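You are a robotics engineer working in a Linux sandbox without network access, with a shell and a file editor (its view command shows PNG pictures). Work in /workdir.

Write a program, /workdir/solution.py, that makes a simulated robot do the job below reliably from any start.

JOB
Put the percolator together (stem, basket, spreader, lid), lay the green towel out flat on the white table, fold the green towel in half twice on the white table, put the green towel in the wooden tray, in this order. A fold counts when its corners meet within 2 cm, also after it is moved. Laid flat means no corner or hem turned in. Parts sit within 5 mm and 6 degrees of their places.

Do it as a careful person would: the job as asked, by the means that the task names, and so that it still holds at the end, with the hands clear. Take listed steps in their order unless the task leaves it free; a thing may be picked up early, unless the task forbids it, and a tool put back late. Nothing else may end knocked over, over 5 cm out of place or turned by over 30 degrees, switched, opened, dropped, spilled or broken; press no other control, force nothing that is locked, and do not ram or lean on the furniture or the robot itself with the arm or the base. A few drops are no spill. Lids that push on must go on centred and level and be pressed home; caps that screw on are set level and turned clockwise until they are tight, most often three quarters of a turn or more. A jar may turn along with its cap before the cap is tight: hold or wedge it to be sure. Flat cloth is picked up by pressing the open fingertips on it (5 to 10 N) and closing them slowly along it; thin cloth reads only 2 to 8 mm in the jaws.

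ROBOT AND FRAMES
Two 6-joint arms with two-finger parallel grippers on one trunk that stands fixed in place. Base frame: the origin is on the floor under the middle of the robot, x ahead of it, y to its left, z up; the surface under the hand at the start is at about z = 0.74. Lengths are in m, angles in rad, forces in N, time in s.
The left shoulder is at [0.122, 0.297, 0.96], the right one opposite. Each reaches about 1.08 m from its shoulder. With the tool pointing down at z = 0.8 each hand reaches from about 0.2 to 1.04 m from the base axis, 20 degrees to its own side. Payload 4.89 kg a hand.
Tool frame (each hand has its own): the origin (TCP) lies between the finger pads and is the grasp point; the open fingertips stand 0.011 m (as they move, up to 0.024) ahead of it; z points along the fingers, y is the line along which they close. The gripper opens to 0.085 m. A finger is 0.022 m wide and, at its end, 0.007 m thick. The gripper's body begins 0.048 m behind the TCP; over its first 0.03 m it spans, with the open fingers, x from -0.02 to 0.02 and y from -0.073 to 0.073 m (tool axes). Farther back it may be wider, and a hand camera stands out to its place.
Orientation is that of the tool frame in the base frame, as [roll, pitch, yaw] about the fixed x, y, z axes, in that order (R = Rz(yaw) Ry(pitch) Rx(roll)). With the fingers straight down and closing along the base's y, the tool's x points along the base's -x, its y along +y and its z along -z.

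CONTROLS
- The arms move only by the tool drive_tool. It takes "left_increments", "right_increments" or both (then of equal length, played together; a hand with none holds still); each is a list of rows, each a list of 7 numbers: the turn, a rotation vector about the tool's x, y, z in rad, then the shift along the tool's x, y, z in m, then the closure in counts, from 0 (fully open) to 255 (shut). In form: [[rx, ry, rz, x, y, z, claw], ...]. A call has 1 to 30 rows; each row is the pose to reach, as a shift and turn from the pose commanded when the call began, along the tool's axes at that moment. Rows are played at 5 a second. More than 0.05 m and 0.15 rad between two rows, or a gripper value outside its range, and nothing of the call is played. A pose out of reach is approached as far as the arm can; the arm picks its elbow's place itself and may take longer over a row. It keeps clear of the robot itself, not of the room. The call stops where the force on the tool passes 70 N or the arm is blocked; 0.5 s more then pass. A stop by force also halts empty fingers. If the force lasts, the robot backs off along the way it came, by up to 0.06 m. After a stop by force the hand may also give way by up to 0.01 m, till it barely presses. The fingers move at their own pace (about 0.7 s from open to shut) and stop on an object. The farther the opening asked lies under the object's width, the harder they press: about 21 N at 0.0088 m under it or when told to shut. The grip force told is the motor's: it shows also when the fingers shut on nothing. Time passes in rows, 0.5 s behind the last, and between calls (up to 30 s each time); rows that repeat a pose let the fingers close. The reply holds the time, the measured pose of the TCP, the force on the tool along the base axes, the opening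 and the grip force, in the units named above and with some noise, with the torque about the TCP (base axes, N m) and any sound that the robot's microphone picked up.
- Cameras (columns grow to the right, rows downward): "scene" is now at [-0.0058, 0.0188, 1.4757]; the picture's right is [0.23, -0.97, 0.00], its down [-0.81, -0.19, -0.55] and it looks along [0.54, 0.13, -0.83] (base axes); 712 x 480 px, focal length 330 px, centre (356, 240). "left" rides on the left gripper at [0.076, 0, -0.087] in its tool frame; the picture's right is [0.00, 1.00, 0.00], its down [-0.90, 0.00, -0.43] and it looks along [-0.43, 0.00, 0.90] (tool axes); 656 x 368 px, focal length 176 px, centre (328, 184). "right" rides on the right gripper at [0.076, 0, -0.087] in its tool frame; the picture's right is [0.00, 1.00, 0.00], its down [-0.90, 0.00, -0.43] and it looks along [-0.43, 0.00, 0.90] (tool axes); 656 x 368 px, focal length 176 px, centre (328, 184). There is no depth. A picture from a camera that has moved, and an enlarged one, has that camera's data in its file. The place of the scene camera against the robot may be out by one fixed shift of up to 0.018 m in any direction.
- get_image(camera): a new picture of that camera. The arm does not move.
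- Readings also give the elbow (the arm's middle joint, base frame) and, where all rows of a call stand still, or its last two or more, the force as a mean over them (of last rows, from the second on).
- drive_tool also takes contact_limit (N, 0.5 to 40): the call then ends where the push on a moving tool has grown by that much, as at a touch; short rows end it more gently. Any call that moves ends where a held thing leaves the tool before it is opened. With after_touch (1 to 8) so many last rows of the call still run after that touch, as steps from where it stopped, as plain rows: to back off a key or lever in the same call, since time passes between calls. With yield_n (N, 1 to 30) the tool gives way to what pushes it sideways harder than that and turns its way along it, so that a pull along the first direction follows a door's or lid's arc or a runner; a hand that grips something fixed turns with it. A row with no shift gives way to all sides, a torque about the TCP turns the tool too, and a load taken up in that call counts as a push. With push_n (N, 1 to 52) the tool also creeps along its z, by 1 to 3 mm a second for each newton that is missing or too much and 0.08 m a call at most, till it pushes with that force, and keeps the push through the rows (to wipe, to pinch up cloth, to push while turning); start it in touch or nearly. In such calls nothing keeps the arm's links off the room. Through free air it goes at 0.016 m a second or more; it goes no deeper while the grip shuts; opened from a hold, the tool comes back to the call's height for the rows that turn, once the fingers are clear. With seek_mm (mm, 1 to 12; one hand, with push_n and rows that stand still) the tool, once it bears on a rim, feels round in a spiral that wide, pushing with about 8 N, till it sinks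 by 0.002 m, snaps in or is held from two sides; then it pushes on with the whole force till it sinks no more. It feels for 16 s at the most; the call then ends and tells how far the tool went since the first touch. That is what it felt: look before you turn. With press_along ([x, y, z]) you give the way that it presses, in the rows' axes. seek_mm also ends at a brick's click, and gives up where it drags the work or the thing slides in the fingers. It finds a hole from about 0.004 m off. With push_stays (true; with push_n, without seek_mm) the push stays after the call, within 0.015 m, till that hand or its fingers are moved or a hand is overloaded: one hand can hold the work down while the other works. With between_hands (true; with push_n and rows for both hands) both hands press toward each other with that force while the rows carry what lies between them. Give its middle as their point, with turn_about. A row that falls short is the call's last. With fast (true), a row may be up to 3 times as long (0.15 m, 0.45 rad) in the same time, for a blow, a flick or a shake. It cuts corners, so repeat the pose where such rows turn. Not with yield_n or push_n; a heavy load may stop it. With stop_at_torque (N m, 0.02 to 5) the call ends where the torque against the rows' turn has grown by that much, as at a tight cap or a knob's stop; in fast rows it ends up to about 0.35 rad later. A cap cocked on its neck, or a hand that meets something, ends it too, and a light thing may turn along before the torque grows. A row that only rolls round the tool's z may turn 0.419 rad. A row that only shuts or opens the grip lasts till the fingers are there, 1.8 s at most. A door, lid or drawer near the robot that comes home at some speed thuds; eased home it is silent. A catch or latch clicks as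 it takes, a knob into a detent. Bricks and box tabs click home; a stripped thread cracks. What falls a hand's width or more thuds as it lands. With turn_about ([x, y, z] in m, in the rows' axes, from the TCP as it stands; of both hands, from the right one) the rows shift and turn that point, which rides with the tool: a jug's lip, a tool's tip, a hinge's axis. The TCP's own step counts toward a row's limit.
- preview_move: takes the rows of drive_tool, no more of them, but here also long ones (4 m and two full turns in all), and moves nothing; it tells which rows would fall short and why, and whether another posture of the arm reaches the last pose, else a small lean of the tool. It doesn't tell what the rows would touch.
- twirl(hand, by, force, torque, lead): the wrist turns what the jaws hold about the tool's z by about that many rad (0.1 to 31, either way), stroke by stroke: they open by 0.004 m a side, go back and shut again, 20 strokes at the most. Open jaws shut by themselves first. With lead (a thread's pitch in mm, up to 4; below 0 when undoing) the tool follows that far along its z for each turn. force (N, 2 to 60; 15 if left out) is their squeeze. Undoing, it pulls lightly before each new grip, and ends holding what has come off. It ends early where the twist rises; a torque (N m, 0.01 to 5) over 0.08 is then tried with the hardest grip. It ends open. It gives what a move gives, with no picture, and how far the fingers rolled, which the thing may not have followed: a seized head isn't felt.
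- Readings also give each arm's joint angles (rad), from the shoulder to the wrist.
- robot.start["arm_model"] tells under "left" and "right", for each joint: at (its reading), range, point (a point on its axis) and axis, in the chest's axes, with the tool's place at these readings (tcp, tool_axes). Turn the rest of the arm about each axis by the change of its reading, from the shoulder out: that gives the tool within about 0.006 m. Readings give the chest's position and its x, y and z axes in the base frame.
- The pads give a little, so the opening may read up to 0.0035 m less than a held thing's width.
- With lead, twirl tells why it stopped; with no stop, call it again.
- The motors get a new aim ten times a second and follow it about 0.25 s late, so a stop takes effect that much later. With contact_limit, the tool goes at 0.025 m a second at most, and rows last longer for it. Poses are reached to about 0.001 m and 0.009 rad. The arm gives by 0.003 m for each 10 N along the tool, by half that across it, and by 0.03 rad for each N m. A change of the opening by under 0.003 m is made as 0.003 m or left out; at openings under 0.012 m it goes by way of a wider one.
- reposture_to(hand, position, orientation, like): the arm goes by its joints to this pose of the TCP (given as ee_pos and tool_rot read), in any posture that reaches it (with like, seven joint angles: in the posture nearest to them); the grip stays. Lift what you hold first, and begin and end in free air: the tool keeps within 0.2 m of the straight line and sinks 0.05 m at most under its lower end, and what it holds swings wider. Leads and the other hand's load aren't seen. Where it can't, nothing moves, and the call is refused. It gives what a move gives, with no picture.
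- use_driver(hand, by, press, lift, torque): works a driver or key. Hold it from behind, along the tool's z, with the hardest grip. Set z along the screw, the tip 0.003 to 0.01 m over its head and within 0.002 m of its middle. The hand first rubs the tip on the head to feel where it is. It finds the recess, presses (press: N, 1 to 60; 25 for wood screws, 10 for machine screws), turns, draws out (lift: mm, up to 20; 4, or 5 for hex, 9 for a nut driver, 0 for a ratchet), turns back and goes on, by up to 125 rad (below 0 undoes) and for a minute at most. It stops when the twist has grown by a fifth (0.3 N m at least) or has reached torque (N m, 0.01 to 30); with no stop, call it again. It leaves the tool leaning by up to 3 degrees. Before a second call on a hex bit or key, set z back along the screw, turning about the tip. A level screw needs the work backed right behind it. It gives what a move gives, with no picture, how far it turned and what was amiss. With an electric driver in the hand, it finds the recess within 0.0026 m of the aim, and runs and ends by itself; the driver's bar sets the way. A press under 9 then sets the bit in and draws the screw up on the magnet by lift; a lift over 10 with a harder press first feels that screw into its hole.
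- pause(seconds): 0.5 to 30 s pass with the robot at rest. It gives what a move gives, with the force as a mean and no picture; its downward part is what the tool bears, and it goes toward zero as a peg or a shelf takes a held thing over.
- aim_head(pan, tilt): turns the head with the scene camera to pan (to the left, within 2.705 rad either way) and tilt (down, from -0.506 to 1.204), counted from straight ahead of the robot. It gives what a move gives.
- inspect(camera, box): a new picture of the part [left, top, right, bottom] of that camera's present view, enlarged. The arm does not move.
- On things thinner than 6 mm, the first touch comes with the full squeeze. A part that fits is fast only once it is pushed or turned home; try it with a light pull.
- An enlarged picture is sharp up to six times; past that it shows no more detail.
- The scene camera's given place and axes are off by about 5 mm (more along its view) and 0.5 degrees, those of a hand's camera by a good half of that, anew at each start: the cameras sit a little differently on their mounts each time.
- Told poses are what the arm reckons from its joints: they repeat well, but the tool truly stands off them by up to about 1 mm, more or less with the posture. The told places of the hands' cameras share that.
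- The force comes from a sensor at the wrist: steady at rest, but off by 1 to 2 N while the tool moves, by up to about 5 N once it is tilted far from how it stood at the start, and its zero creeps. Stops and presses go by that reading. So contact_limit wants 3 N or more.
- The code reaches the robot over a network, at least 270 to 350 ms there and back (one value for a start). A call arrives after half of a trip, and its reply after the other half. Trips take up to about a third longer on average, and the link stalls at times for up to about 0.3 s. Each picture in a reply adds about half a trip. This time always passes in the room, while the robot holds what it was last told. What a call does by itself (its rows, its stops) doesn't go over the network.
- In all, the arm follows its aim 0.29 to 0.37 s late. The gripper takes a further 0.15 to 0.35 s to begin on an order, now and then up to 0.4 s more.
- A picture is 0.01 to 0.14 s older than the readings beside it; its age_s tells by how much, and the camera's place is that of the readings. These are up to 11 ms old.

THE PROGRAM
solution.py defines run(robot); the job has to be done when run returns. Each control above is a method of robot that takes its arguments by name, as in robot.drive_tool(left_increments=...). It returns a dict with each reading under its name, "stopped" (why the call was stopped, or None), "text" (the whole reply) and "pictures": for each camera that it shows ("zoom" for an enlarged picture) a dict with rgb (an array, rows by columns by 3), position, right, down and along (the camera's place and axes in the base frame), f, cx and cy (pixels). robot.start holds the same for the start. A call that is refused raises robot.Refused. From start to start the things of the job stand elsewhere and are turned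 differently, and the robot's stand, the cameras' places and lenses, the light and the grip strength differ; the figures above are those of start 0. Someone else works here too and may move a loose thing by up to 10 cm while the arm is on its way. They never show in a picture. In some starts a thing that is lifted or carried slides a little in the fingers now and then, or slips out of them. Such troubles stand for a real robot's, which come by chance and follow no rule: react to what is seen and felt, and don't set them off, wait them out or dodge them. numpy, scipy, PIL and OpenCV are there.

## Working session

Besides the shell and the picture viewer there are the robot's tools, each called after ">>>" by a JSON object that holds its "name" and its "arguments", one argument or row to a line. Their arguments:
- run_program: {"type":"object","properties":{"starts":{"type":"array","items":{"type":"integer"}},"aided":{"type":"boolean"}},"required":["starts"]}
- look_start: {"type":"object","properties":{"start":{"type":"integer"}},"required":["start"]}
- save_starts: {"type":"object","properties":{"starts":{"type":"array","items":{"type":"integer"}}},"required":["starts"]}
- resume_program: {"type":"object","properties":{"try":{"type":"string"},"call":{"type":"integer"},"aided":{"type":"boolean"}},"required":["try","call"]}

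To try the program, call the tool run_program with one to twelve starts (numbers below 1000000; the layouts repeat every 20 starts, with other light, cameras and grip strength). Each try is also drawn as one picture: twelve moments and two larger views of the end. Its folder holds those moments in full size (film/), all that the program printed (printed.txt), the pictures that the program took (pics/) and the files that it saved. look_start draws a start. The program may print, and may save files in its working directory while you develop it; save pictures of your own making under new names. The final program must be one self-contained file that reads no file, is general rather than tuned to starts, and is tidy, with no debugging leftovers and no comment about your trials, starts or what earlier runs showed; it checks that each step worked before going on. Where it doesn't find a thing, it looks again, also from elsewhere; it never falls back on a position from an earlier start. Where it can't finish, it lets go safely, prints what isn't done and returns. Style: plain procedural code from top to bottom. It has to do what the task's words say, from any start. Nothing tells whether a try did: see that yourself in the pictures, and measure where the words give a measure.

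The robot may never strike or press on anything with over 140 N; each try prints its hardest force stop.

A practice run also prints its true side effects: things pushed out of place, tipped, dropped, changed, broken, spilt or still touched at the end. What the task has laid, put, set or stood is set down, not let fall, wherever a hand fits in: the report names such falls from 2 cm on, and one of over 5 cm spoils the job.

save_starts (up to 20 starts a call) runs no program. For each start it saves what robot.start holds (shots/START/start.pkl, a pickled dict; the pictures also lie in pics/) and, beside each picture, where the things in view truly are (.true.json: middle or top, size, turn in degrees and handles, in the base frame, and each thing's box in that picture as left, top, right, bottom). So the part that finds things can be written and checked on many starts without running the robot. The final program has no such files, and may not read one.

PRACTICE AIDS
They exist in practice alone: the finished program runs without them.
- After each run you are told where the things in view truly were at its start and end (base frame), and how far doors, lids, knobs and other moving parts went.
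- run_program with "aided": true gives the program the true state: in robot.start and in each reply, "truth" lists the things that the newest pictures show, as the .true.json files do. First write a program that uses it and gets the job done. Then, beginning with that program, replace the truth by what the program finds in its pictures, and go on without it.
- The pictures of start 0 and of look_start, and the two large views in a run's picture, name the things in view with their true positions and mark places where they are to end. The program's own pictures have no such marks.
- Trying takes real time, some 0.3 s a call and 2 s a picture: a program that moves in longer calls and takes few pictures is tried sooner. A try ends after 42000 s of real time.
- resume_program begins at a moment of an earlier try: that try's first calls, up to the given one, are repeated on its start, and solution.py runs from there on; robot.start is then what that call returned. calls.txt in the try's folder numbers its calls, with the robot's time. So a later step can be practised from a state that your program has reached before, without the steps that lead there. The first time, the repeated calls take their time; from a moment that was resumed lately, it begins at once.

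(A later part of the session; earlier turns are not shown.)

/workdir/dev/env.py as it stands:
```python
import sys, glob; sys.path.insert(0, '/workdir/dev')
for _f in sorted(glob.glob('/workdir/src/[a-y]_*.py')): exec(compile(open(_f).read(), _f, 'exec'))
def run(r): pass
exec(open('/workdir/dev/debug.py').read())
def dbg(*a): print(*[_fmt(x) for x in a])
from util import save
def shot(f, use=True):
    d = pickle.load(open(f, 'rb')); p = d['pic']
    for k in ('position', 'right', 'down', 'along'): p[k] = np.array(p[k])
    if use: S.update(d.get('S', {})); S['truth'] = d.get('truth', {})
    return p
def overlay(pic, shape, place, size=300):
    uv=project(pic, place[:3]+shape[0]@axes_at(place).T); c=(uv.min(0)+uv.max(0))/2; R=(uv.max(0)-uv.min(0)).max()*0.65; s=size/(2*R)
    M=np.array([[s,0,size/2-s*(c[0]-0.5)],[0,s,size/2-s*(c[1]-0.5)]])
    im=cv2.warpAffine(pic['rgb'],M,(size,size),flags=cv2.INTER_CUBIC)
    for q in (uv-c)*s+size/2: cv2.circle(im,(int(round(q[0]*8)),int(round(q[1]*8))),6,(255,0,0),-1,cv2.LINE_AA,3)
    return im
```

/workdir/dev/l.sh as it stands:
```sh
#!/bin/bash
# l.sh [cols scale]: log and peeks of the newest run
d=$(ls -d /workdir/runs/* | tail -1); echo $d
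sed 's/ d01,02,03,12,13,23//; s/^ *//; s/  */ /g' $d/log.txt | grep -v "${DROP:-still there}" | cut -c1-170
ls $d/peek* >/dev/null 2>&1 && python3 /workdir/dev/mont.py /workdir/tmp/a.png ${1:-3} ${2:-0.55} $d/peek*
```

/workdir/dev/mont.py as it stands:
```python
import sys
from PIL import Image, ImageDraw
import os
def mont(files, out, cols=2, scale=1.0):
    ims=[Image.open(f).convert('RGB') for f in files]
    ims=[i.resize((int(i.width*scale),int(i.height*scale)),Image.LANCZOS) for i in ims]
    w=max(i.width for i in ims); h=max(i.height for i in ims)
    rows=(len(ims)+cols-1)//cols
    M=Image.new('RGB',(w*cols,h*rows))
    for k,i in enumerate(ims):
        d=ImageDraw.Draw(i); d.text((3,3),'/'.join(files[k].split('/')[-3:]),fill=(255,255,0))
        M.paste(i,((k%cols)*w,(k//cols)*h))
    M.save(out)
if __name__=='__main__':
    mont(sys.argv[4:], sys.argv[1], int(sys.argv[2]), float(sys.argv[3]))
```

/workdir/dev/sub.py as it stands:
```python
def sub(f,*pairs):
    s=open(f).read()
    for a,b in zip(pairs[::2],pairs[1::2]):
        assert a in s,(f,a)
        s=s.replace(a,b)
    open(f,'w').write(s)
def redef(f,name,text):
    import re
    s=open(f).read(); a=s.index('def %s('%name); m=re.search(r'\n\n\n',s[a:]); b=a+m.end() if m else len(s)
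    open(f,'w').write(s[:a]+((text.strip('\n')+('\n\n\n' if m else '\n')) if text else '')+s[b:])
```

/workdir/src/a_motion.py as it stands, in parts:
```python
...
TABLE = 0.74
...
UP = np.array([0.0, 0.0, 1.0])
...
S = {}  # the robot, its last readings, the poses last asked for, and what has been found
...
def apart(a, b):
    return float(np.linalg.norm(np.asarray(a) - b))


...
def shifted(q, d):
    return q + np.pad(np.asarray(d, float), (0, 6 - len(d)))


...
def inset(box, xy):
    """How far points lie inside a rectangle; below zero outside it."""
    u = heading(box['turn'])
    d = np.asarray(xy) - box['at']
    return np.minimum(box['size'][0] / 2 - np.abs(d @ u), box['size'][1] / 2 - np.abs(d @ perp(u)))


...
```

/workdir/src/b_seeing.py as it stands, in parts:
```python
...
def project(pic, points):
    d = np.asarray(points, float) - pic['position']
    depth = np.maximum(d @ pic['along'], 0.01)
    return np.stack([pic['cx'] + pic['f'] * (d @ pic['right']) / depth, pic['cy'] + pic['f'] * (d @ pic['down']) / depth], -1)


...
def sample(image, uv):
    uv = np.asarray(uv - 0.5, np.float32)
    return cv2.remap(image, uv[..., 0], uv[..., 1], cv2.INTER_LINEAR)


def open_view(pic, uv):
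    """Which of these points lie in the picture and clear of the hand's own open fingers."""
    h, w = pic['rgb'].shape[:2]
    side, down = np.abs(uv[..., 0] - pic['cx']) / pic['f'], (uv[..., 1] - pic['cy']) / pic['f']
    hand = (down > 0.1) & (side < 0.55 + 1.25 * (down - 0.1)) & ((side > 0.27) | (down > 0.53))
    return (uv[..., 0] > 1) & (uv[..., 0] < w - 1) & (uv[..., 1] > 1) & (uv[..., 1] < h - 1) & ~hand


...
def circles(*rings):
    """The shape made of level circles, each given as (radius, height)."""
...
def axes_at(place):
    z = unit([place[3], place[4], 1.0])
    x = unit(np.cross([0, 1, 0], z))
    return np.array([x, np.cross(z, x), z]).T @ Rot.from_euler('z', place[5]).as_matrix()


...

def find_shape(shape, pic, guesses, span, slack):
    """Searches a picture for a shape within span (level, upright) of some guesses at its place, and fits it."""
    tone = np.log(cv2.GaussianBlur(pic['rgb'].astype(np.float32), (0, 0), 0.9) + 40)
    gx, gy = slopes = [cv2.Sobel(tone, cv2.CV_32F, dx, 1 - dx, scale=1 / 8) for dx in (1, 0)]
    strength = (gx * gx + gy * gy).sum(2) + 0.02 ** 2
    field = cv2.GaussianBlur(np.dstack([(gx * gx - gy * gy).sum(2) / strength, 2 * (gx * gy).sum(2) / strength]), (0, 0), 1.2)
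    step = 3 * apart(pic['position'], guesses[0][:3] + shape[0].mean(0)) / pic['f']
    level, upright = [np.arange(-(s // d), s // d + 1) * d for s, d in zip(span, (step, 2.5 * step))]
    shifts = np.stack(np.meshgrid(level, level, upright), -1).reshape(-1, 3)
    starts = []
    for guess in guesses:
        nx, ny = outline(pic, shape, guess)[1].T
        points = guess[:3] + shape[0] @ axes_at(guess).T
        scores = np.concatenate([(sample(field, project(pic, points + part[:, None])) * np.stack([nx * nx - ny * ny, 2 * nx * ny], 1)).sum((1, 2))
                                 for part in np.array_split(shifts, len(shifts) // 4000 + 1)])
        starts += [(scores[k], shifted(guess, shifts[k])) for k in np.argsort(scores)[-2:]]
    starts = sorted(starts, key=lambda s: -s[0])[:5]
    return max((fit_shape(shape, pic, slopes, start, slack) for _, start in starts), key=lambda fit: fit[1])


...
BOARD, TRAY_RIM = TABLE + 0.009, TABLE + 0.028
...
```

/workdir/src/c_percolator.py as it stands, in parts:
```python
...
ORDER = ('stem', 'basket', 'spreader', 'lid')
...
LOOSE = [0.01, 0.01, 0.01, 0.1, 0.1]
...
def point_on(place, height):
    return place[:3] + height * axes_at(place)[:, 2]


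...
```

```bash
cd /workdir; DROP='still there\|stopped: stopped in row' dev/l.sh 4 0.6; cat src/c_percolator.py
```

```text
/workdir/runs/072_start31
6 416 pack #2 [227. 228. 148. 148.] fill 0.947
6 416 truth [[786,144,747],[788,147,742],[790,146,741],[772,124,742]] open 0.260 top 0.754 (6 7 24 2 28 28)
9 426 tray 0.949 [ 0.003 -0.003] 0.000
19 452 pack #5 [227. 227. 148. 148.] fill 0.951
19 452 truth [[467,24,747],[465,28,742],[466,29,741],[476,2,742]] open 0.260 top 0.754 (6 7 24 1 28 28)
19 452 CARRY -1.847 -1.833 0.090
23 464 touched -0.002 (-1.500 1.500 1.600)
24 466 pinched (right [ 0.5341 -0.1441 0.7619 -0.2765] 0.0032 26)
25 466 peek01 shut [[466,30,747],[464,34,742],[466,34,741],[476,7,742]] open 0.260 top 0.754 (6 7 25 2 29 28)
27 473 peek02 in [[381,-280,753],[382,-272,748],[384,-272,746],[397,-294,747]] open 0.260 top 0.777 (9 11 22 2 26 25)
32 482 tray 0.703 [0. 0.] 0.000
32 482 pack #9 [223. 226. 148. 148.] fill 0.956
32 482 truth [[381,-280,753],[382,-272,748],[384,-271,746],[396,-294,747]] open 0.260 top 0.758 (9 11 21 3 26 25)
32 482 RESULT True
32 482 real time 451
# ---------------------------------------------------------------- the percolator
# rings: the circular edges. top: the height of the rod, tube, hub or knob that the part is held by; thick: its
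# diameter; deep: how far the fingers reach down it; lean: how far they may lean; seat: its base over the pot's.

PARTS = {
    'pot': {'rings': [(0.0508, 0.13), (0.047, 0.13)], 'top': 0.13},
    'stem': {'rings': [(0.0451, 0.0024)], 'top': 0.124, 'thick': 0.007, 'deep': 0.03, 'lean': 0.55, 'seat': 0.004},
    'basket': {'rings': [(0.0409, 0.04), (0.0379, 0.04), (0.0074, 0.04), (0.0044, 0.04)],
               'top': 0.04, 'thick': 0.015, 'deep': 0.018, 'lean': 0.35, 'seat': 0.064},
    'spreader': {'rings': [(0.0427, 0.0027), (0.0085, 0.016), (0.0042, 0.016)],
                 'top': 0.016, 'thick': 0.017, 'deep': 0.0105, 'lean': 0.25, 'seat': 0.104},
    'lid': {'rings': [(0.0517, 0.008), (0.0125, 0.0314)], 'top': 0.037, 'thick': 0.026, 'deep': 0.014, 'lean': 0.35, 'seat': 0.123},
}
ORDER = ('stem', 'basket', 'spreader', 'lid')
ROD_RINGS = [(0.009, 0.0616), (0.004, 0.122), (0.0026, 0.124)]
LOOSE = [0.01, 0.01, 0.01, 0.1, 0.1]
OVER_POT = 0.95


def shape_of(name):
    return circles(*PARTS[name]['rings'])


def point_on(place, height):
    return place[:3] + height * axes_at(place)[:, 2]


def seat_of(name, raised=0.0):
    return np.array([*point_on(S['pot'], PARTS[name]['seat'] + raised), *S['pot'][3:]])


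def tipped(place, pivot, turn):
    """A place turned about a point by a rotation vector."""
    R = Rot.from_rotvec(turn).as_matrix()
    z = R @ axes_at(place)[:, 2]
    return np.array([*(pivot + R @ (place[:3] - pivot)), z[0] / z[2], z[1] / z[2], 0])


def carried(place, q0, q1):
    """Where a held part goes as the hand goes from one pose to another."""
    return shifted(tipped(place, q0[:3], Rot.from_matrix(axes(q1) @ axes(q0).T).as_rotvec()), q1[:3] - q0[:3])


def carrying_to(q, place, goal):
    """The pose that brings a part, held at pose q, from its place to another."""
    a, b = axes_at(place)[:, 2], axes_at(goal)[:, 2]
    R = Rot.from_rotvec(unit(np.cross(a, b)) * math.acos(min(1, a @ b))).as_matrix()
    return pose_of(goal[:3] + R @ (q[:3] - place[:3]), R @ axes(q), q[3])


def part_scores(name, pics, middle, size):
    """For every cell round a point, how much it looks like this part standing there."""
    rings = PARTS[name]['rings']
    score = shape_scores(mosaic(pics, middle, size, 0.002, BOARD + rings[0][1]), circles(rings[0]))
    maps = mosaic(pics, middle, size, 0.002, BOARD + (0.016 if name == 'stem' else rings[-1][1]))
    hole, knob = [cv2.dilate(np.clip(m, 0, 1), np.ones((5, 5))) for m in (maps['holes'] / 0.4, -maps['tint'] / 0.25)]
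    mark = {'pot': score, 'stem': 1 - np.maximum(hole, knob), 'basket': hole, 'spreader': hole, 'lid': knob}[name]
    return score * (0.6 + 0.6 * mark) * (inset(S['table'], maps['xy']) > 0), maps['xy']


def overview(names, wide=False):
    """Looks over the draining board, or more widely round it, and notes these parts' rough places."""
    pics, middle, scores = [], S['board']['at'], {}
    for offset in ((-0.1, -0.09), (-0.1, 0.08), (0.12, 0.08), (0.12, -0.09)) + wide * ((0.3, 0.0), (0.2, -0.27), (-0.05, -0.27)):
        travel('left', camera_over('left', middle + offset, 1.08, -QUARTER), 1.08)
        pics.append(picture('left', np.append(middle + offset - [0, 0.02], BOARD), 0.18))
    for name in names:
        scores[name], xy = part_scores(name, pics, middle, (1.0, 1.0) if wide else (0.7, 0.6))
    free = np.ones(xy.shape[:2]) if 'pot' in names else np.linalg.norm(xy - S['pot'][:2], axis=2) > 0.06
    while scores:
        name = max(scores, key=lambda n: (scores[n] * free).max())
        score = scores.pop(name) * free
        S[name] = np.array([*xy.reshape(-1, 2)[score.argmax()], BOARD, 0, 0, 0])
        free = free * (np.linalg.norm(xy - S[name][:2], axis=2) > 0.06)
        dbg('  overview', name, S[name][:2], score.max())


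def look_aslant(point, radius, side):
    """A picture of a point from above and a little from the robot's side (-1) or the far side (1)."""
    z = max(S['over'], point[2] + 0.06)
    travel('left', camera_over('left', point[:2] + [0.38 * side * (z + 0.087 - point[2]), 0], z, -QUARTER), z)
    return picture('left', point, radius)


def locate(name, guess, rise=0.005):
    """The exact place of a part that stands near a guess, once two views agree on it; else None."""
    (radius, height), last = PARTS[name]['rings'][0], None
    for tries, side in enumerate((1, -1, 0.7, -0.7)):
        centre = point_on(guess, height)
        guesses = [guess] + [tipped(guess, centre, 0.17 * np.append(heading(k * QUARTER), 0)) for k in range(4)]
        place, share = find_shape(shape_of(name), look_aslant(centre, radius + 0.035, side), guesses, (0.022, rise), LOOSE)
        dbg_part('  seen', name, place, share)
        if share < 0.45:
            if tries and last is None:
                break
        elif last is not None and apart(point_on(place, height), point_on(last, height)) < 0.003 and apart(place[3:], last[3:]) < 0.06:
            return (place + last) / 2
        else:
            guess = last = place
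    return None


def find_part(name, others=()):
    """Finds a part where it last was, or else anywhere near the draining board."""
    for tries in range(3):
        if tries:
            overview([name, *others], wide=tries > 1)
        place = locate(name, S[name])
        if place is not None:
            if np.hypot(*place[3:5]) < 0.035:
                place = np.array([*point_on(place, PARTS[name]['rings'][0][1])[:2], place[2], 0, 0, 0])
            S[name] = place
            return
    raise Unfinished(f'the {name} was not found standing on the table')


def seated(name):
    """How far beside the pot's axis a part sits, if it does sit on its seat; else None."""
    rings = ROD_RINGS if name == 'stem' else PARTS[name]['rings']
    for side in (1, -1):
        pic = look_aslant(point_on(S['pot'], 0.125), 0.07, side * 0.7)
        pot, pot_share = find_shape(shape_of('pot'), pic, [S['pot']], (0.004, 0), [0.01, 0.01])
        place, share = find_shape(circles(*rings), pic, [seat_of(name)], (0.004, 0.003 * (name != 'stem')), [0.003] * 2 + [0.003, 0.03, 0.03] * (name != 'stem'))
        hub_share = find_shape(circles(*rings[-2 + (name == 'lid'):]), pic, [place], (0, 0), [0.0005] * 2)[1]
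        offset = place[:3] - seat_of(name)[:3] - (pot - S['pot'])[:3] * (name != 'lid')
        dbg_part('  seated', name, place, share)
        dbg('    offset', offset, 'hub', hub_share, 'pot', pot[:2] - S['pot'][:2], pot_share)
        if share > 0.5 and hub_share > 0.35 and (name == 'lid' or pot_share > 0.45) and np.linalg.norm(offset) < 0.004 and apart(place[3:5], S['pot'][3:5]) < 0.07:
            return offset * [1, 1, 0]
    return None


def grip_pose(name, place, yaw, lean):
    """The pose that holds a part by its top, the jaws closing square to its axis and leaning about that line."""
    part = PARTS[name]
    R = axes_at(place) @ axes(pose((0, 0), 0, yaw)) @ Rot.from_euler('y', lean).as_matrix()
    deep = part['deep'] - 0.011 * abs(math.sin(lean))
    return pose_of(point_on(place, part['top'] - deep / 2) + (deep / 2 - fingertips(part['thick'])) * R[:, 2], R, yaw)


def choose_grip(name):
    """The most upright grip on a part that leaves the arm room and keeps the hand off the pot."""
    def cost(yaw, lean):
        q = grip_pose(name, S[name], yaw, lean)
        crowded = max(0, 0.025 - off_pot(*body('left', q), 0.06, 0.13)) * (apart(S[name][:2], S['pot'][:2]) > 0.04)
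        return 40 * max(0, 0.022 - room('left', q)) + 20 * crowded + abs(lean) + 0.03 * abs(yaw + QUARTER)
    leans = np.linspace(-1, 1, 11) * PARTS[name]['lean']
    yaw, lean = min(((yaw, lean) for yaw in np.radians(np.arange(-135, 181, 15)) for lean in leans), key=lambda g: cost(*g))
    dbg('  grip', name, yaw, lean, cost(yaw, lean), room('left', grip_pose(name, S[name], yaw, lean)))
    return grip_pose(name, S[name], yaw, lean)


def holds(name):
    return abs(opening('left') - PARTS[name]['thick']) < 0.005


def let_go(name, up=UP):
    set_jaws('left', PARTS[name]['thick'] + 0.014)
    move({'left': shifted(here('left'), (PARTS[name]['deep'] + 0.025) * up)}, step=0.02)
    S['over'] = OVER_POT
    move({'left': at_height(here('left'), max(here('left')[2], OVER_POT))}, width=0.085)


def pick_up(name):
    """Takes hold of a part and lifts it a little. Gives its place in the hand, or None."""
    part, place, grip = PARTS[name], S[name], choose_grip(name)
    S['grip'] = grip
    up = axes_at(place)[:, 2] if name == 'basket' else UP
    travel('left', shifted(grip, (part['deep'] + 0.02) * up), OVER_POT + 0.01, step=0.035)
    radius, height = part['rings'][0]
    again, share = find_shape(shape_of(name), picture('left', point_on(place, height), radius + 0.015), [place], (0.005, 0), [0.01, 0.01])
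    dbg_part('  before the grip', name, again, share)
    if share > 0.3 and apart(again[:2], place[:2]) < 0.003:
        set_jaws('left', part['thick'] + 0.02)
        if move({'left': grip}, step=0.005, contact_limit=5) or apart(here('left')[:3], grip[:3]) < 0.003:
            set_jaws('left', 0)
            q = measured('left')
            if holds(name) and move({'left': shifted(here('left'), 0.02 * up)}, step=0.01) and holds(name):
                S['over'] = max(OVER_POT, point_on(S['pot'], 0.16)[2] + q[2] - place[2])
                return carried(place, q, measured('left'))
    let_go(name, up)
    return None


def put_in(name, held, offset):
    """Brings the held part over the pot, looks at both, and lowers it onto its seat.
    Gives whether it got there, and where the part now is."""
    part, q = PARTS[name], measured('left')
    hover = PARTS['pot']['top'] + 0.025 - part['seat']
    for _ in range(5):
        travel('left', carrying_to(q, held, shifted(seat_of(name, hover), 0.015 * heading(q[3]))), S['over'], step=0.03)
        held, q = carried(held, q, measured('left')), measured('left')
        if not holds(name):
            break
        pic = picture('left', (point_on(held, part['rings'][0][1]) + point_on(S['pot'], 0.13)) / 2, 0.075)
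        pivot, hinge = point_on(held, part['top'] - part['deep'] / 2), axes(q)[:, 1]
        seen, share = find_shape(shape_of(name), pic, [tipped(held, pivot, a * hinge) for a in np.arange(-3, 4) * 0.1], (0.008, 0.008), LOOSE)
        pot, pot_share = find_shape(shape_of('pot'), pic, [S['pot']], (0.004, 0), [0.01, 0.01])
        dbg('  in hand #%d' % S['n'], seen - held, share, 'pot', pot[:2] - S['pot'][:2], pot_share)
        if share < 0.3:
            break
        held, slid = seen, apart(seen[:3], held[:3]) > 0.004 or apart(seen[3:], held[3:]) > 0.06
        if pot_share < 0.2 or apart(pot[:2], S['pot'][:2]) > 0.002:
            find_part('pot')
            continue
        if slid:
            continue
        aims = [carrying_to(q, held, shifted(seat_of(name, raised), offset)) for raised in (hover - 0.017, hover - 0.037, 0.005, -0.006)]
        move({'left': aims[0]}, step=0.01)
        if name in ('spreader', 'lid') or (move({'left': aims[1]}, step=0.002, contact_limit=3) and move({'left': aims[2]}, step=0.005, contact_limit=3)):
            move({'left': aims[3]}, step=0.002, contact_limit=4)
        if name != 'stem' and here('left')[2] > aims[2][2] - 0.002:
            play({'left': [(here('left'), 0)] * 3}, push_n=10, seek_mm=3, press_along=[float(v) for v in -axes(here('left'))[2]])
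        elif name == 'lid':
            move({'left': shifted(here('left'), -0.006 * UP)}, step=0.001, contact_limit=10)
        held, q = carried(held, q, measured('left')), measured('left')
        dbg('  lowered to', held[:3] - seat_of(name)[:3], S['last']['left_force'])
        if held[2] - seat_of(name)[2] < 0.003:
            return True, held
    return False, held


def put_back(name, held):
    """Sets a held part down where it was taken from."""
    goal = carrying_to(S['grip'], carried(held, measured('left'), S['grip']), S[name])
    travel('left', shifted(goal, 0.03 * UP), S['over'], step=0.03)
    move({'left': shifted(goal, -0.005 * UP)}, step=0.003, contact_limit=4)


def fit_in(name, offset):
    """Puts one part on its seat, and gives how far beside the pot's axis it then sits."""
    later = ORDER[ORDER.index(name) + 1:]
    crooked = None
    for _ in range(6):
        if crooked is None:
            find_part(name, later)
        else:
            S[name], crooked = crooked, None
        held = pick_up(name)
        if held is None:
            continue
        home, held = put_in(name, held, offset)
        if not home and holds(name):
            put_back(name, held)
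        let_go(name)
        if not home:
            find_part('pot')
        sits = seated(name)
        if sits is not None:
            return sits
        if home and name != 'stem':
            crooked = locate(name, seat_of(name, 0.02), rise=0.025)
    raise Unfinished(f'the {name} is not on its seat')


def assemble():
    S['over'] = OVER_POT
    views = [((0.04, 0.0), 0.95, -QUARTER), ((-0.07, 0.0), 0.96, 0), ((0.0, -0.11), 1.06, 0), ((0.0, -0.07), 0.96, QUARTER),
             ((0.08, 0.0), 1.02, 2 * QUARTER), ((0.0, 0.09), 1.0, 2 * QUARTER)]
    for tries in range(3):
        overview(['pot', *ORDER], wide=tries > 0)
        S['pot'][2] = BOARD if inset(S['board'], S['pot'][:2]) > 0 else TABLE
        pot = calibrate('left', shape_of('pot'), S['pot'], 0.075, views)
        if pot is not None:
            break
    else:
        raise Unfinished('the pot was not found')
    S['pot'], offset = pot * [1, 1, 1, 0, 0, 0], np.zeros(3)
    find_furniture()
    for name in ORDER:
        offset = fit_in(name, offset * (name != 'lid'))
        dbg('DONE', name)


    S['assembled'] = True
```

```bash
cd /workdir; ls runs/061_start40 | grep -v shot | head; for s in 40 41 42; do echo == $s; grep -n -A7 "grip stem" runs/061_start$s/log.txt | cut -c1-220 | head -12; done; sed -n '36,52p' runs/061_start40/calls.txt | cut -c1-260; grep -l "held thing\|left the tool" runs/*/log.txt | tr '\n' ' '
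```

```text
calls.txt
film
film.png
log.txt
pics
printed.txt
solution.py
== 40
24: 41   76   grip stem -1.571 0.000 0.000 0.026
25: 43   79   before the grip stem #21 [0.6119 0.6495 0.7484 0.     0.    ] 0.932 err [ 0.9 -0.5 -0.6] tilt 0.0/0
26- 48   90   stopped: stopped in row 8 (left hand): the held thing left the tool; the commanded pose is now the measured one 0.131 0.002
27- 53   98   seen pot #22 [0.5343 0.484  0.7486 0.0085 0.0054] 0.878 err [-0.7 -0.7 -0.4] tilt 0.6/0
28- 55  100   seen pot #23 [ 0.5363  0.4845  0.7489 -0.0051  0.0006] 0.947 err [ 0.4 -0.4 -0.1] tilt 0.3/0
29- 57  103   seated stem #24 [0.531  0.487  0.7527 0.     0.    ] 0.278 err [ -90.  -254.    51.7] tilt 0.0/116
30- 57  103     offset [-0.0046  0.0023  0.    ] hub 0.262 pot [0.0001 0.    ] 0.867
31- 59  106   seated stem #25 [0.5396 0.4856 0.7527 0.     0.    ] 0.236 err [ -81.4 -255.4   51.7] tilt 0.0/116
32- 59  106     offset [0.0039 0.001  0.    ] hub 0.381 pot [ 0.0002 -0.    ] 0.910
== 41
29: 51   92   grip stem -1.571 0.110 0.110 0.039
30: 53   95   before the grip stem #26 [0.748  0.445  0.7407 0.     0.    ] 0.545 err [-1.   1.   0.7] tilt 0.0/0
31- 58  106   stopped: stopped in row 6 (left hand): the held thing left the tool; the commanded pose is now the measured one 0.244 0.002
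32- 63  114   seen pot #27 [0.5326 0.3347 0.7487 0.0132 0.0073] 0.910 err [-2.   0.2 -0.3] tilt 0.9/0
33- 65  116   seen pot #28 [ 0.5348  0.3356  0.7486 -0.0045  0.002 ] 0.957 err [-1.   0.7 -0.4] tilt 0.3/0
34- 67  119   seated stem #29 [0.5302 0.3365 0.7527 0.     0.    ] 0.222 err [-230.8 -107.5   12.7] tilt 0.0/0
35- 67  119     offset [-0.0039  0.001   0.    ] hub 0.238 pot [-0.0001 -0.0002] 0.851
36- 69  122   seated stem #30 [0.5375 0.3364 0.7527 0.     0.    ] 0.250 err [-223.5 -107.6   12.7] tilt 0.0/0
37- 69  122     offset [0.0032 0.0007 0.    ] hub 0.262 pot [ 0.0001 -0.0001] 0.947
== 42
23: 39   75   grip stem -1.571 0.110 0.110 0.026
24: 41   79   before the grip stem #20 [0.6476 0.6042 0.7486 0.     0.    ] 0.909 err [-0.4  0.2 -0.4] tilt 0.0/0
25- 46   90   stopped: stopped in row 6 (left hand): the held thing left the tool; the commanded pose is now the measured one 0.208 0.001
26- 51   98   seen pot #21 [0.5334 0.435  0.7488 0.0118 0.0031] 0.894 err [-1.4  0.2 -0.2] tilt 0.7/0
27- 53  101   seen pot #22 [ 0.5356  0.4355  0.7489 -0.0042  0.0002] 0.941 err [-0.2  0.5 -0.1] tilt 0.2/0
28- 55  104   seated stem #23 [0.5313 0.4347 0.7529 0.     0.    ] 0.194 err [-219.7 -219.3   51.9] tilt 0.0/109
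29- 55  104     offset [-0.0037 -0.0006  0.    ] hub 0.167 pot [ 0.     -0.0001] 0.931
30- 57  106   seated stem #24 [0.5385 0.4373 0.7529 0.     0.    ] 0.250 err [-212.5 -216.7   51.9] tilt 0.0/109
31- 57  106     offset [0.0036 0.002  0.    ] hub 0.214 pot [-0.     -0.0001] 0.947
36 70.0 s drive_tool
37 70.3 s inspect
38 73.0 s drive_tool
39 73.3 s inspect
40 76.0 s drive_tool
41 76.3 s inspect
42 79.1 s drive_tool
43 79.5 s inspect
44 81.8 s drive_tool
45 84.7 s drive_tool
46 86.6 s drive_tool
47 87.9 s drive_tool
48 90.3 s drive_tool
49 92.2 s drive_tool
50 93.7 s drive_tool
51 95.6 s drive_tool
52 97.9 s drive_tool
runs/054_start31/log.txt runs/055_start31/log.txt runs/056_start31/log.txt runs/059_start31/log.txt runs/061_start40/log.txt runs/061_start41/log.txt runs/061_start42/log.txt runs/061_start50/log.txt 
```

```bash
cd /workdir; for s in 40 42 41; do echo == $s; sed -n '33,70p' runs/061_start$s/log.txt | grep -v "^  \(File\|  \)\|offset" | cut -c1-130 | head -24; done; python3 - <<'EOF'
exec(open('/workdir/dev/env.py').read())
ims=[]
for s,ks in ((40,(20,27,28)),(42,(26,27,28))):
    for k in ks:
        p=shot('/workdir/runs/061_start%d/shot%03d.pkl'%(s,k)); print(s,k,S['truth'].get('pump stem'))
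        ims.append(cv2.resize(p['rgb'],(600,337)))
cv2.imwrite('/workdir/tmp/a.png',np.vstack([np.hstack(ims[:3]),np.hstack(ims[3:])])[...,::-1])
EOF
```

```text
== 40
 61  109   seen stem #26 [ 0.6073  0.6271  0.7419  0.1485 -0.0062] 0.250 err [  -4.6 -114.3   40.3] tilt 8.5/116
 63  112   seen stem #27 [ 0.6032  0.6298  0.7504 -0.0029  0.2108] 0.227 err [-17.9 -98.4  48.1] tilt 11.9/116
 71  123   overview basket [0.4465 0.6485] 1.005
 71  123   overview spreader [0.3345 0.6005] 0.978
 71  123   overview lid [0.3405 0.4065] 0.663
 71  123   overview stem [0.6325 0.7105] 0.453
 73  127   seen stem #32 [ 0.6348  0.7156  0.7463 -0.002   0.2993] 0.443 err [13.7 -7.6 42.7] tilt 16.7/116
 75  130   seen stem #33 [ 0.6325  0.7078  0.7447 -0.0168 -0.1834] 0.364 err [ 10.5 -44.4  42.7] tilt 10.4/116
 89  151   overview basket [0.4465 0.6485] 1.008
 89  151   overview spreader [0.3345 0.6005] 0.976
 89  151   overview lid [0.3385 0.4005] 0.657
 89  151   overview stem [0.6345 0.7105] 0.465
 91  158   seen stem #41 [ 0.6365  0.7172  0.7452 -0.0403  0.244 ] 0.307 err [13.1 -9.1 42.3] tilt 13.9/116
 93  161   seen stem #42 [ 0.6286  0.7077  0.7516  0.0359 -0.1355] 0.318 err [  9.8 -41.6  50. ] tilt 8.0/116
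 93  161 Traceback (most recent call last):
<run_path>.Unfinished: the stem was not found standing on the table

 93  161 real time 173
== 42
 61  113   seen stem #26 [0.6258 0.5847 0.7424 0.1045 0.0558] 0.136 err [-118.8  -65.9   41. ] tilt 6.8/109
 69  125   overview basket [0.4775 0.5625] 1.099
 69  125   overview spreader [0.3595 0.5485] 1.078
 69  125   overview lid [0.3275 0.4025] 0.791
 69  125   overview stem [0.5655 0.4945] 0.444
 71  128   seen stem #31 [0.5663 0.4952 0.7553 0.1191 0.078 ] 0.341 err [-177.3 -154.    53.7] tilt 8.1/109
 73  132   seen stem #32 [0.5539 0.516  0.7432 0.0079 0.1691] 0.273 err [-196.6 -127.6   41.3] tilt 9.6/109
 87  153   overview basket [0.4775 0.5625] 1.093
 87  153   overview spreader [0.3615 0.5485] 1.073
 87  153   overview lid [0.3295 0.4025] 0.816
 87  153   overview stem [0.5655 0.4945] 0.478
 89  159   seen stem #40 [ 0.569   0.4954  0.7555  0.1954 -0.071 ] 0.352 err [-170.1 -162.9   53.2] tilt 11.7/109
 91  162   seen stem #41 [ 0.5499  0.5148  0.7538 -0.0075 -0.0884] 0.341 err [-201.6 -144.6   52.6] tilt 5.1/109
 91  162 Traceback (most recent call last):
<run_path>.Unfinished: the stem was not found standing on the table

 91  162 real time 170
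== 41
 65  116   seen pot #28 [ 0.5348  0.3356  0.7486 -0.0045  0.002 ] 0.957 err [-1.   0.7 -0.4] tilt 0.3/0
 67  119   seated stem #29 [0.5302 0.3365 0.7527 0.     0.    ] 0.222 err [-230.8 -107.5   12.7] tilt 0.0/0
 69  122   seated stem #30 [0.5375 0.3364 0.7527 0.     0.    ] 0.250 err [-223.5 -107.6   12.7] tilt 0.0/0
 71  125   seen stem #31 [0.7611 0.4447 0.742  0.0092 0.0458] 0.830 err [0.7 3.6 1.9] tilt 2.7/0
 73  128   seen stem #32 [ 0.7598  0.4444  0.7391  0.0115 -0.0129] 0.864 err [-0.5 -0.4 -0.9] tilt 1.0/0
 75  131   seen stem #33 [0.7611 0.4447 0.7418 0.012  0.0549] 0.807 err [0.8 4.1 1.7] tilt 3.2/0
 77  134   seen stem #34 [ 0.7602  0.4443  0.739   0.0087 -0.0177] 0.807 err [-0.3 -0.8 -1. ] tilt 1.1/0
 85  146   overview basket [0.4765 0.4635] 1.114
 85  146   overview spreader [0.3545 0.4995] 1.018
 85  146   overview lid [0.3665 0.2995] 0.772
 85  146   overview stem [0.7545 0.4435] 0.732
 87  151   seen stem #39 [0.7611 0.4446 0.7418 0.0049 0.0417] 0.818 err [0.4 3.2 1.8] tilt 2.4/0
 89  154   seen stem #40 [ 0.7601  0.4442  0.739   0.0122 -0.0133] 0.886 err [-0.1 -0.6 -1. ] tilt 1.0/0
 91  157   seen stem #41 [0.761  0.4447 0.7419 0.0029 0.0558] 0.807 err [0.2 4.2 1.8] tilt 3.2/0
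 93  160   seen stem #42 [ 0.7599  0.4438  0.7389  0.0092 -0.0152] 0.841 err [-0.5 -1.1 -1.1] tilt 1.0/0
107  181   overview basket [0.4765 0.4635] 1.107
107  181   overview spreader [0.3545 0.4995] 1.021
107  181   overview lid [0.3665 0.2995] 0.782
107  181   overview stem [0.7585 0.4435] 0.720
109  188   seen stem #50 [0.7613 0.4448 0.742  0.0055 0.0453] 0.841 err [0.7 3.6 1.9] tilt 2.6/0
111  191   seen stem #51 [ 0.7599  0.4441  0.739   0.012  -0.0114] 0.864 err [-0.3 -0.6 -1. ] tilt 0.9/0
113  194   seen stem #52 [0.7609 0.4449 0.7416 0.0025 0.0561] 0.830 err [0.  4.4 1.5] tilt 3.2/0
115  197   seen stem #53 [ 0.76    0.4442  0.7387  0.0035 -0.0165] 0.807 err [-0.8 -0.9 -1.3] tilt 1.0/0
115  197 Traceback (most recent call last):
40 20 {'name': 'pump stem', 'centre': [0.611, 0.65, 0.811], 'size': [0.09, 0.09, 0.124], 'yaw': 152.0, 'tilt': 0, 'foot_top_z': [0.749, 0.873]}
40 27 {'name': 'pump stem', 'centre': [0.621, 0.741, 0.763], 'size': [0.09, 0.09, 0.124], 'yaw': 174.0, 'tilt': 116, 'foot_top_z': [0.69, 0.836]}
40 28 {'name': 'pump stem', 'centre': [0.621, 0.741, 0.763], 'size': [0.09, 0.09, 0.124], 'yaw': 174.0, 'tilt': 116, 'foot_top_z': [0.69, 0.836]}
42 26 {'name': 'pump stem', 'centre': [0.751, 0.654, 0.763], 'size': [0.09, 0.09, 0.124], 'yaw': -71.0, 'tilt': 109, 'foot_top_z': [0.691, 0.835]}
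42 27 {'name': 'pump stem', 'centre': [0.751, 0.654, 0.763], 'size': [0.09, 0.09, 0.124], 'yaw': -71.0, 'tilt': 109, 'foot_top_z': [0.691, 0.835]}
42 28 {'name': 'pump stem', 'centre': [0.751, 0.654, 0.763], 'size': [0.09, 0.09, 0.124], 'yaw': -71.0, 'tilt': 109, 'foot_top_z': [0.691, 0.835]}
```

View /workdir/tmp/a.png

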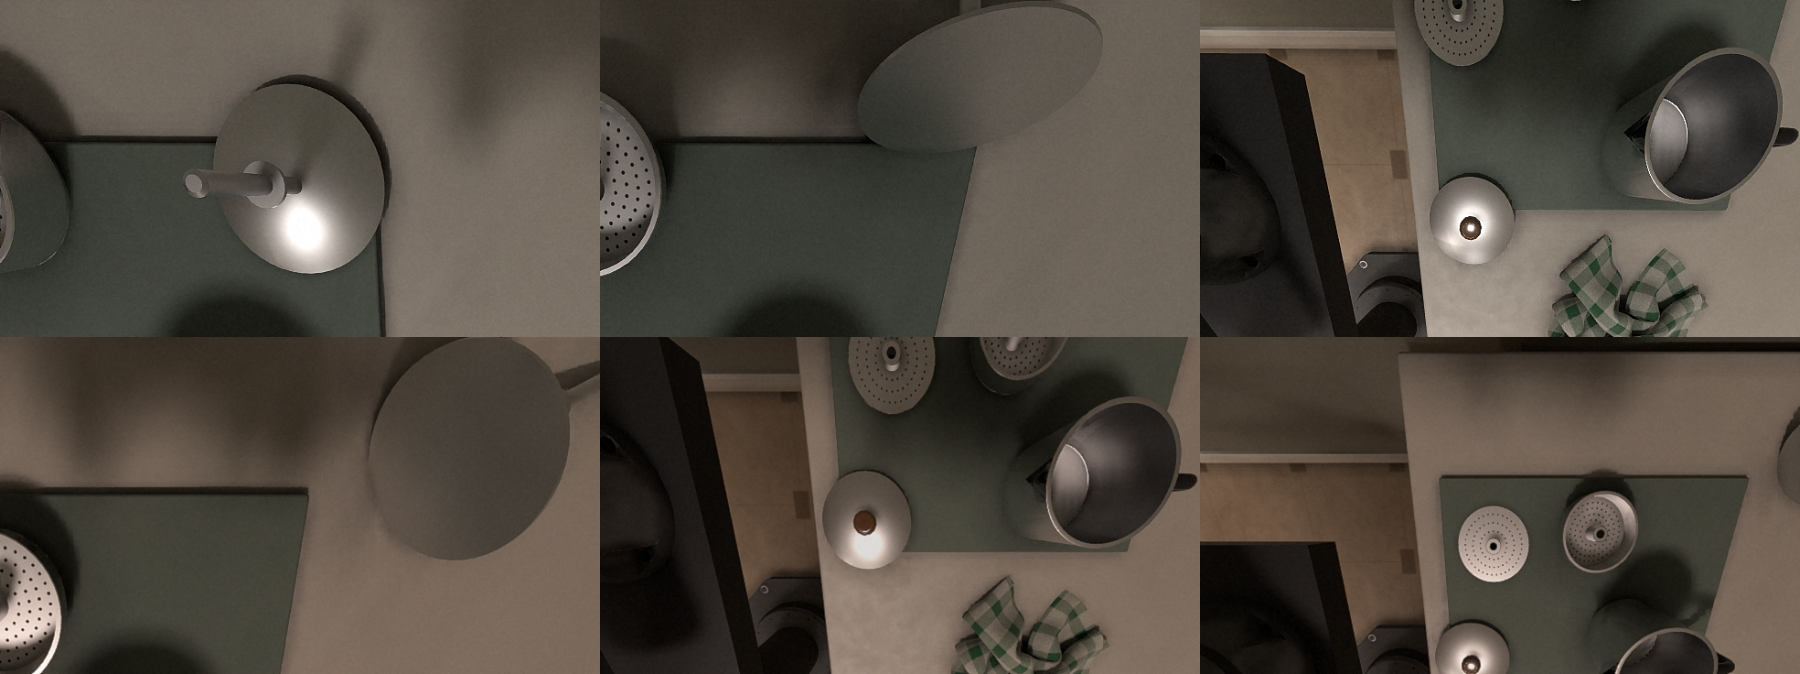

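```bash
cd /workdir; python3 - <<'EOF'
exec(open('/workdir/dev/sub.py').read())
b='/workdir/src/b_seeing.py'; c='/workdir/src/c_percolator.py'
sub(b,'''def find_shape(shape, pic, guesses, span, slack):
    """Searches a picture for a shape within span (level, upright) of some guesses at its place, and fits it."""
    tone = np.log(cv2.GaussianBlur(pic['rgb'].astype(np.float32), (0, 0), 0.9) + 40)
    gx, gy = slopes = [cv2.Sobel(tone, cv2.CV_32F, dx, 1 - dx, scale=1 / 8) for dx in (1, 0)]
    strength = (gx * gx + gy * gy).sum(2) + 0.02 ** 2
    field = cv2.GaussianBlur(np.dstack([(gx * gx - gy * gy).sum(2) / strength, 2 * (gx * gy).sum(2) / strength]), (0, 0), 1.2)
''','''def shrunk(pic, scale):
    return dict(pic, rgb=cv2.resize(pic['rgb'], None, fx=scale, fy=scale, interpolation=cv2.INTER_AREA), **{k: scale * pic[k] for k in ('f', 'cx', 'cy')})


def edges_of(pic):
    """A picture's slopes, and its edges as vectors that turn twice as fast as their normals."""
    tone = np.log(cv2.GaussianBlur(pic['rgb'].astype(np.float32), (0, 0), 0.9) + 40)
    gx, gy = slopes = [cv2.Sobel(tone, cv2.CV_32F, dx, 1 - dx, scale=1 / 8) for dx in (1, 0)]
    strength = (gx * gx + gy * gy).sum(2) + 0.02 ** 2
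    return slopes, cv2.GaussianBlur(np.dstack([(gx * gx - gy * gy).sum(2) / strength, 2 * (gx * gy).sum(2) / strength]), (0, 0), 1.2)


def find_shape(shape, pic, guesses, span, slack):
    """Searches a picture for a shape within span (level, upright) of some guesses at its place, and fits it."""
    slopes, field = edges_of(pic)
''')
sub(c,'''    """Looks over the draining board, or more widely round it, and notes these parts' rough places."""''',
'''    """Looks over the draining board, or more widely round it, and notes these parts' rough places. Gives the pictures."""''',
"""        dbg('  overview', name, S[name][:2], score.max())
""","""        dbg('  overview', name, S[name][:2], score.max())
    return pics
""",
"apart(point_on(place, height), point_on(last, height)) < 0.003 and apart(place[3:], last[3:]) < 0.06:",
"max(apart(point_on(place, height), point_on(last, height)) / 0.0015, apart(place[3:], last[3:]) / 0.03) < tries + 1:",
"def find_part(",'''def fallen_stem():
    """The shape of the stem as it lies on its foot's rim and its tip, the tip toward x."""
    points, tangents = circles((0.0451, 0.001))
    rod = np.array([[0, y, z] for y in (-0.004, 0.004) for z in np.linspace(0.03, 0.12, 24)])
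    return np.vstack([points, rod]) @ FALLEN.T + FALLEN_FOOT, np.vstack([tangents, 0 * rod + UP]) @ FALLEN.T


def search_fallen_stem(pics):
    """The place round the draining board that looks most like the stem lying on its side."""
    spots = S['board']['at'] + np.mgrid[-0.2:0.46:0.005, -0.3:0.3:0.005].reshape(2, -1).T
    for name in ('pot', *ORDER[1:]):
        spots = spots[(np.linalg.norm(spots - S[name][:2], axis=1) > 0.06) & (inset(S['table'], spots) > 0)]
    spots, turns = np.column_stack([spots, np.where(inset(S['board'], spots) > 0, BOARD, TABLE)]), np.radians(np.arange(0, 360, 6))
    scores, views = np.zeros((len(turns), len(spots))), np.full(len(spots), 0.5)
    for pic in (shrunk(pic, 170 / pic['f']) for pic in pics):
        field, seen = edges_of(pic)[1], open_view(pic, project(pic, spots + FALLEN_FOOT))
        views += seen
        for k, turn in enumerate(turns[:len(turns) * seen.any()]):
            points, tangents = [part[::4] @ Rot.from_euler('z', turn).as_matrix().T for part in fallen_stem()]
            uv, ahead = [project(pic, spots[seen, None] + p) for p in (points, points + 1e-4 * tangents)]
            twice = np.exp(-2j * np.angle((ahead - uv) @ [1, 1j]))
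            scores[k, seen] -= (sample(field, uv) @ [1, 1j] * twice).real.mean(1)
    k, i = np.unravel_index((scores / views).argmax(), scores.shape)
    dbg('  fallen?', spots[i], turns[k], (scores / views).max(), views[i], 'next', (scores / views)[:, np.linalg.norm(spots - spots[i], axis=1) > 0.05].max())
    return np.array([*spots[i], 0, 0, turns[k]])


def find_part(''',
"OVER_POT = 0.95\n","OVER_POT = 0.95\nFALLEN, FALLEN_FOOT = Rot.from_euler('y', 1.9).as_matrix(), 0.0427 * UP  # the axes and the foot's middle of the stem on its side\n",
"""        dbg('DONE', name)


""","""        dbg('DONE', name)
""")
EOF
cat > dev/t.py <<'EOF'
exec(open('/workdir/dev/env.py').read())
ims=[]
for s,ks,parts in ((40,range(34,41),((0.4465,0.6485),(0.3345,0.6005),(0.3385,0.4005))),(42,range(33,40),((0.4775,0.5625),(0.3615,0.5485),(0.3295,0.4025)))):
    pics=[shot('/workdir/runs/061_start%d/shot%03d.pkl'%(s,k)) for k in ks]
    for n,p in zip(ORDER[1:],parts): S[n]=np.array(p)
    t=time.time(); place=search_fallen_stem(pics); print(time.time()-t)
    for pic in pics:
        if open_view(pic,project(pic,place[:3]+FALLEN_FOOT)):
            p,share=find_shape(fallen_stem(),pic,[shifted(place,[0,0,0,0,0,a]) for a in (-0.08,0,0.08)],(0.012,0.01),LOOSE+[0.1])
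            print(p,share, p[:3]+axes_at(p)@(FALLEN_FOOT+0.062*FALLEN[:,2])); ims.append(overlay(pic,fallen_stem(),p))
cv2.imwrite('/workdir/tmp/a.png',np.hstack(ims)[...,::-1])
EOF
python3 dev/t.py
```

```text
  fallen? [0.4935 0.7615 0.74  ] 4.712 0.471 2.500 next 0.438
9.313820600509644
[ 0.4824  0.7697  0.7278  0.3874 -0.0025  4.8424] 0.7573529411764706 [0.4976 0.7115 0.746 ]
[ 0.4859  0.7683  0.7307 -0.0155 -0.0256  4.7063] 0.7279411764705882 [0.4852 0.7091 0.7519]
  fallen? [0.6725 0.7155 0.74  ] 4.712 0.483 1.500 next 0.464
9.194268941879272
[0.6494 0.7129 0.7475 0.8358 0.0948 4.9418] 0.75 [0.6768 0.6575 0.7594]
```

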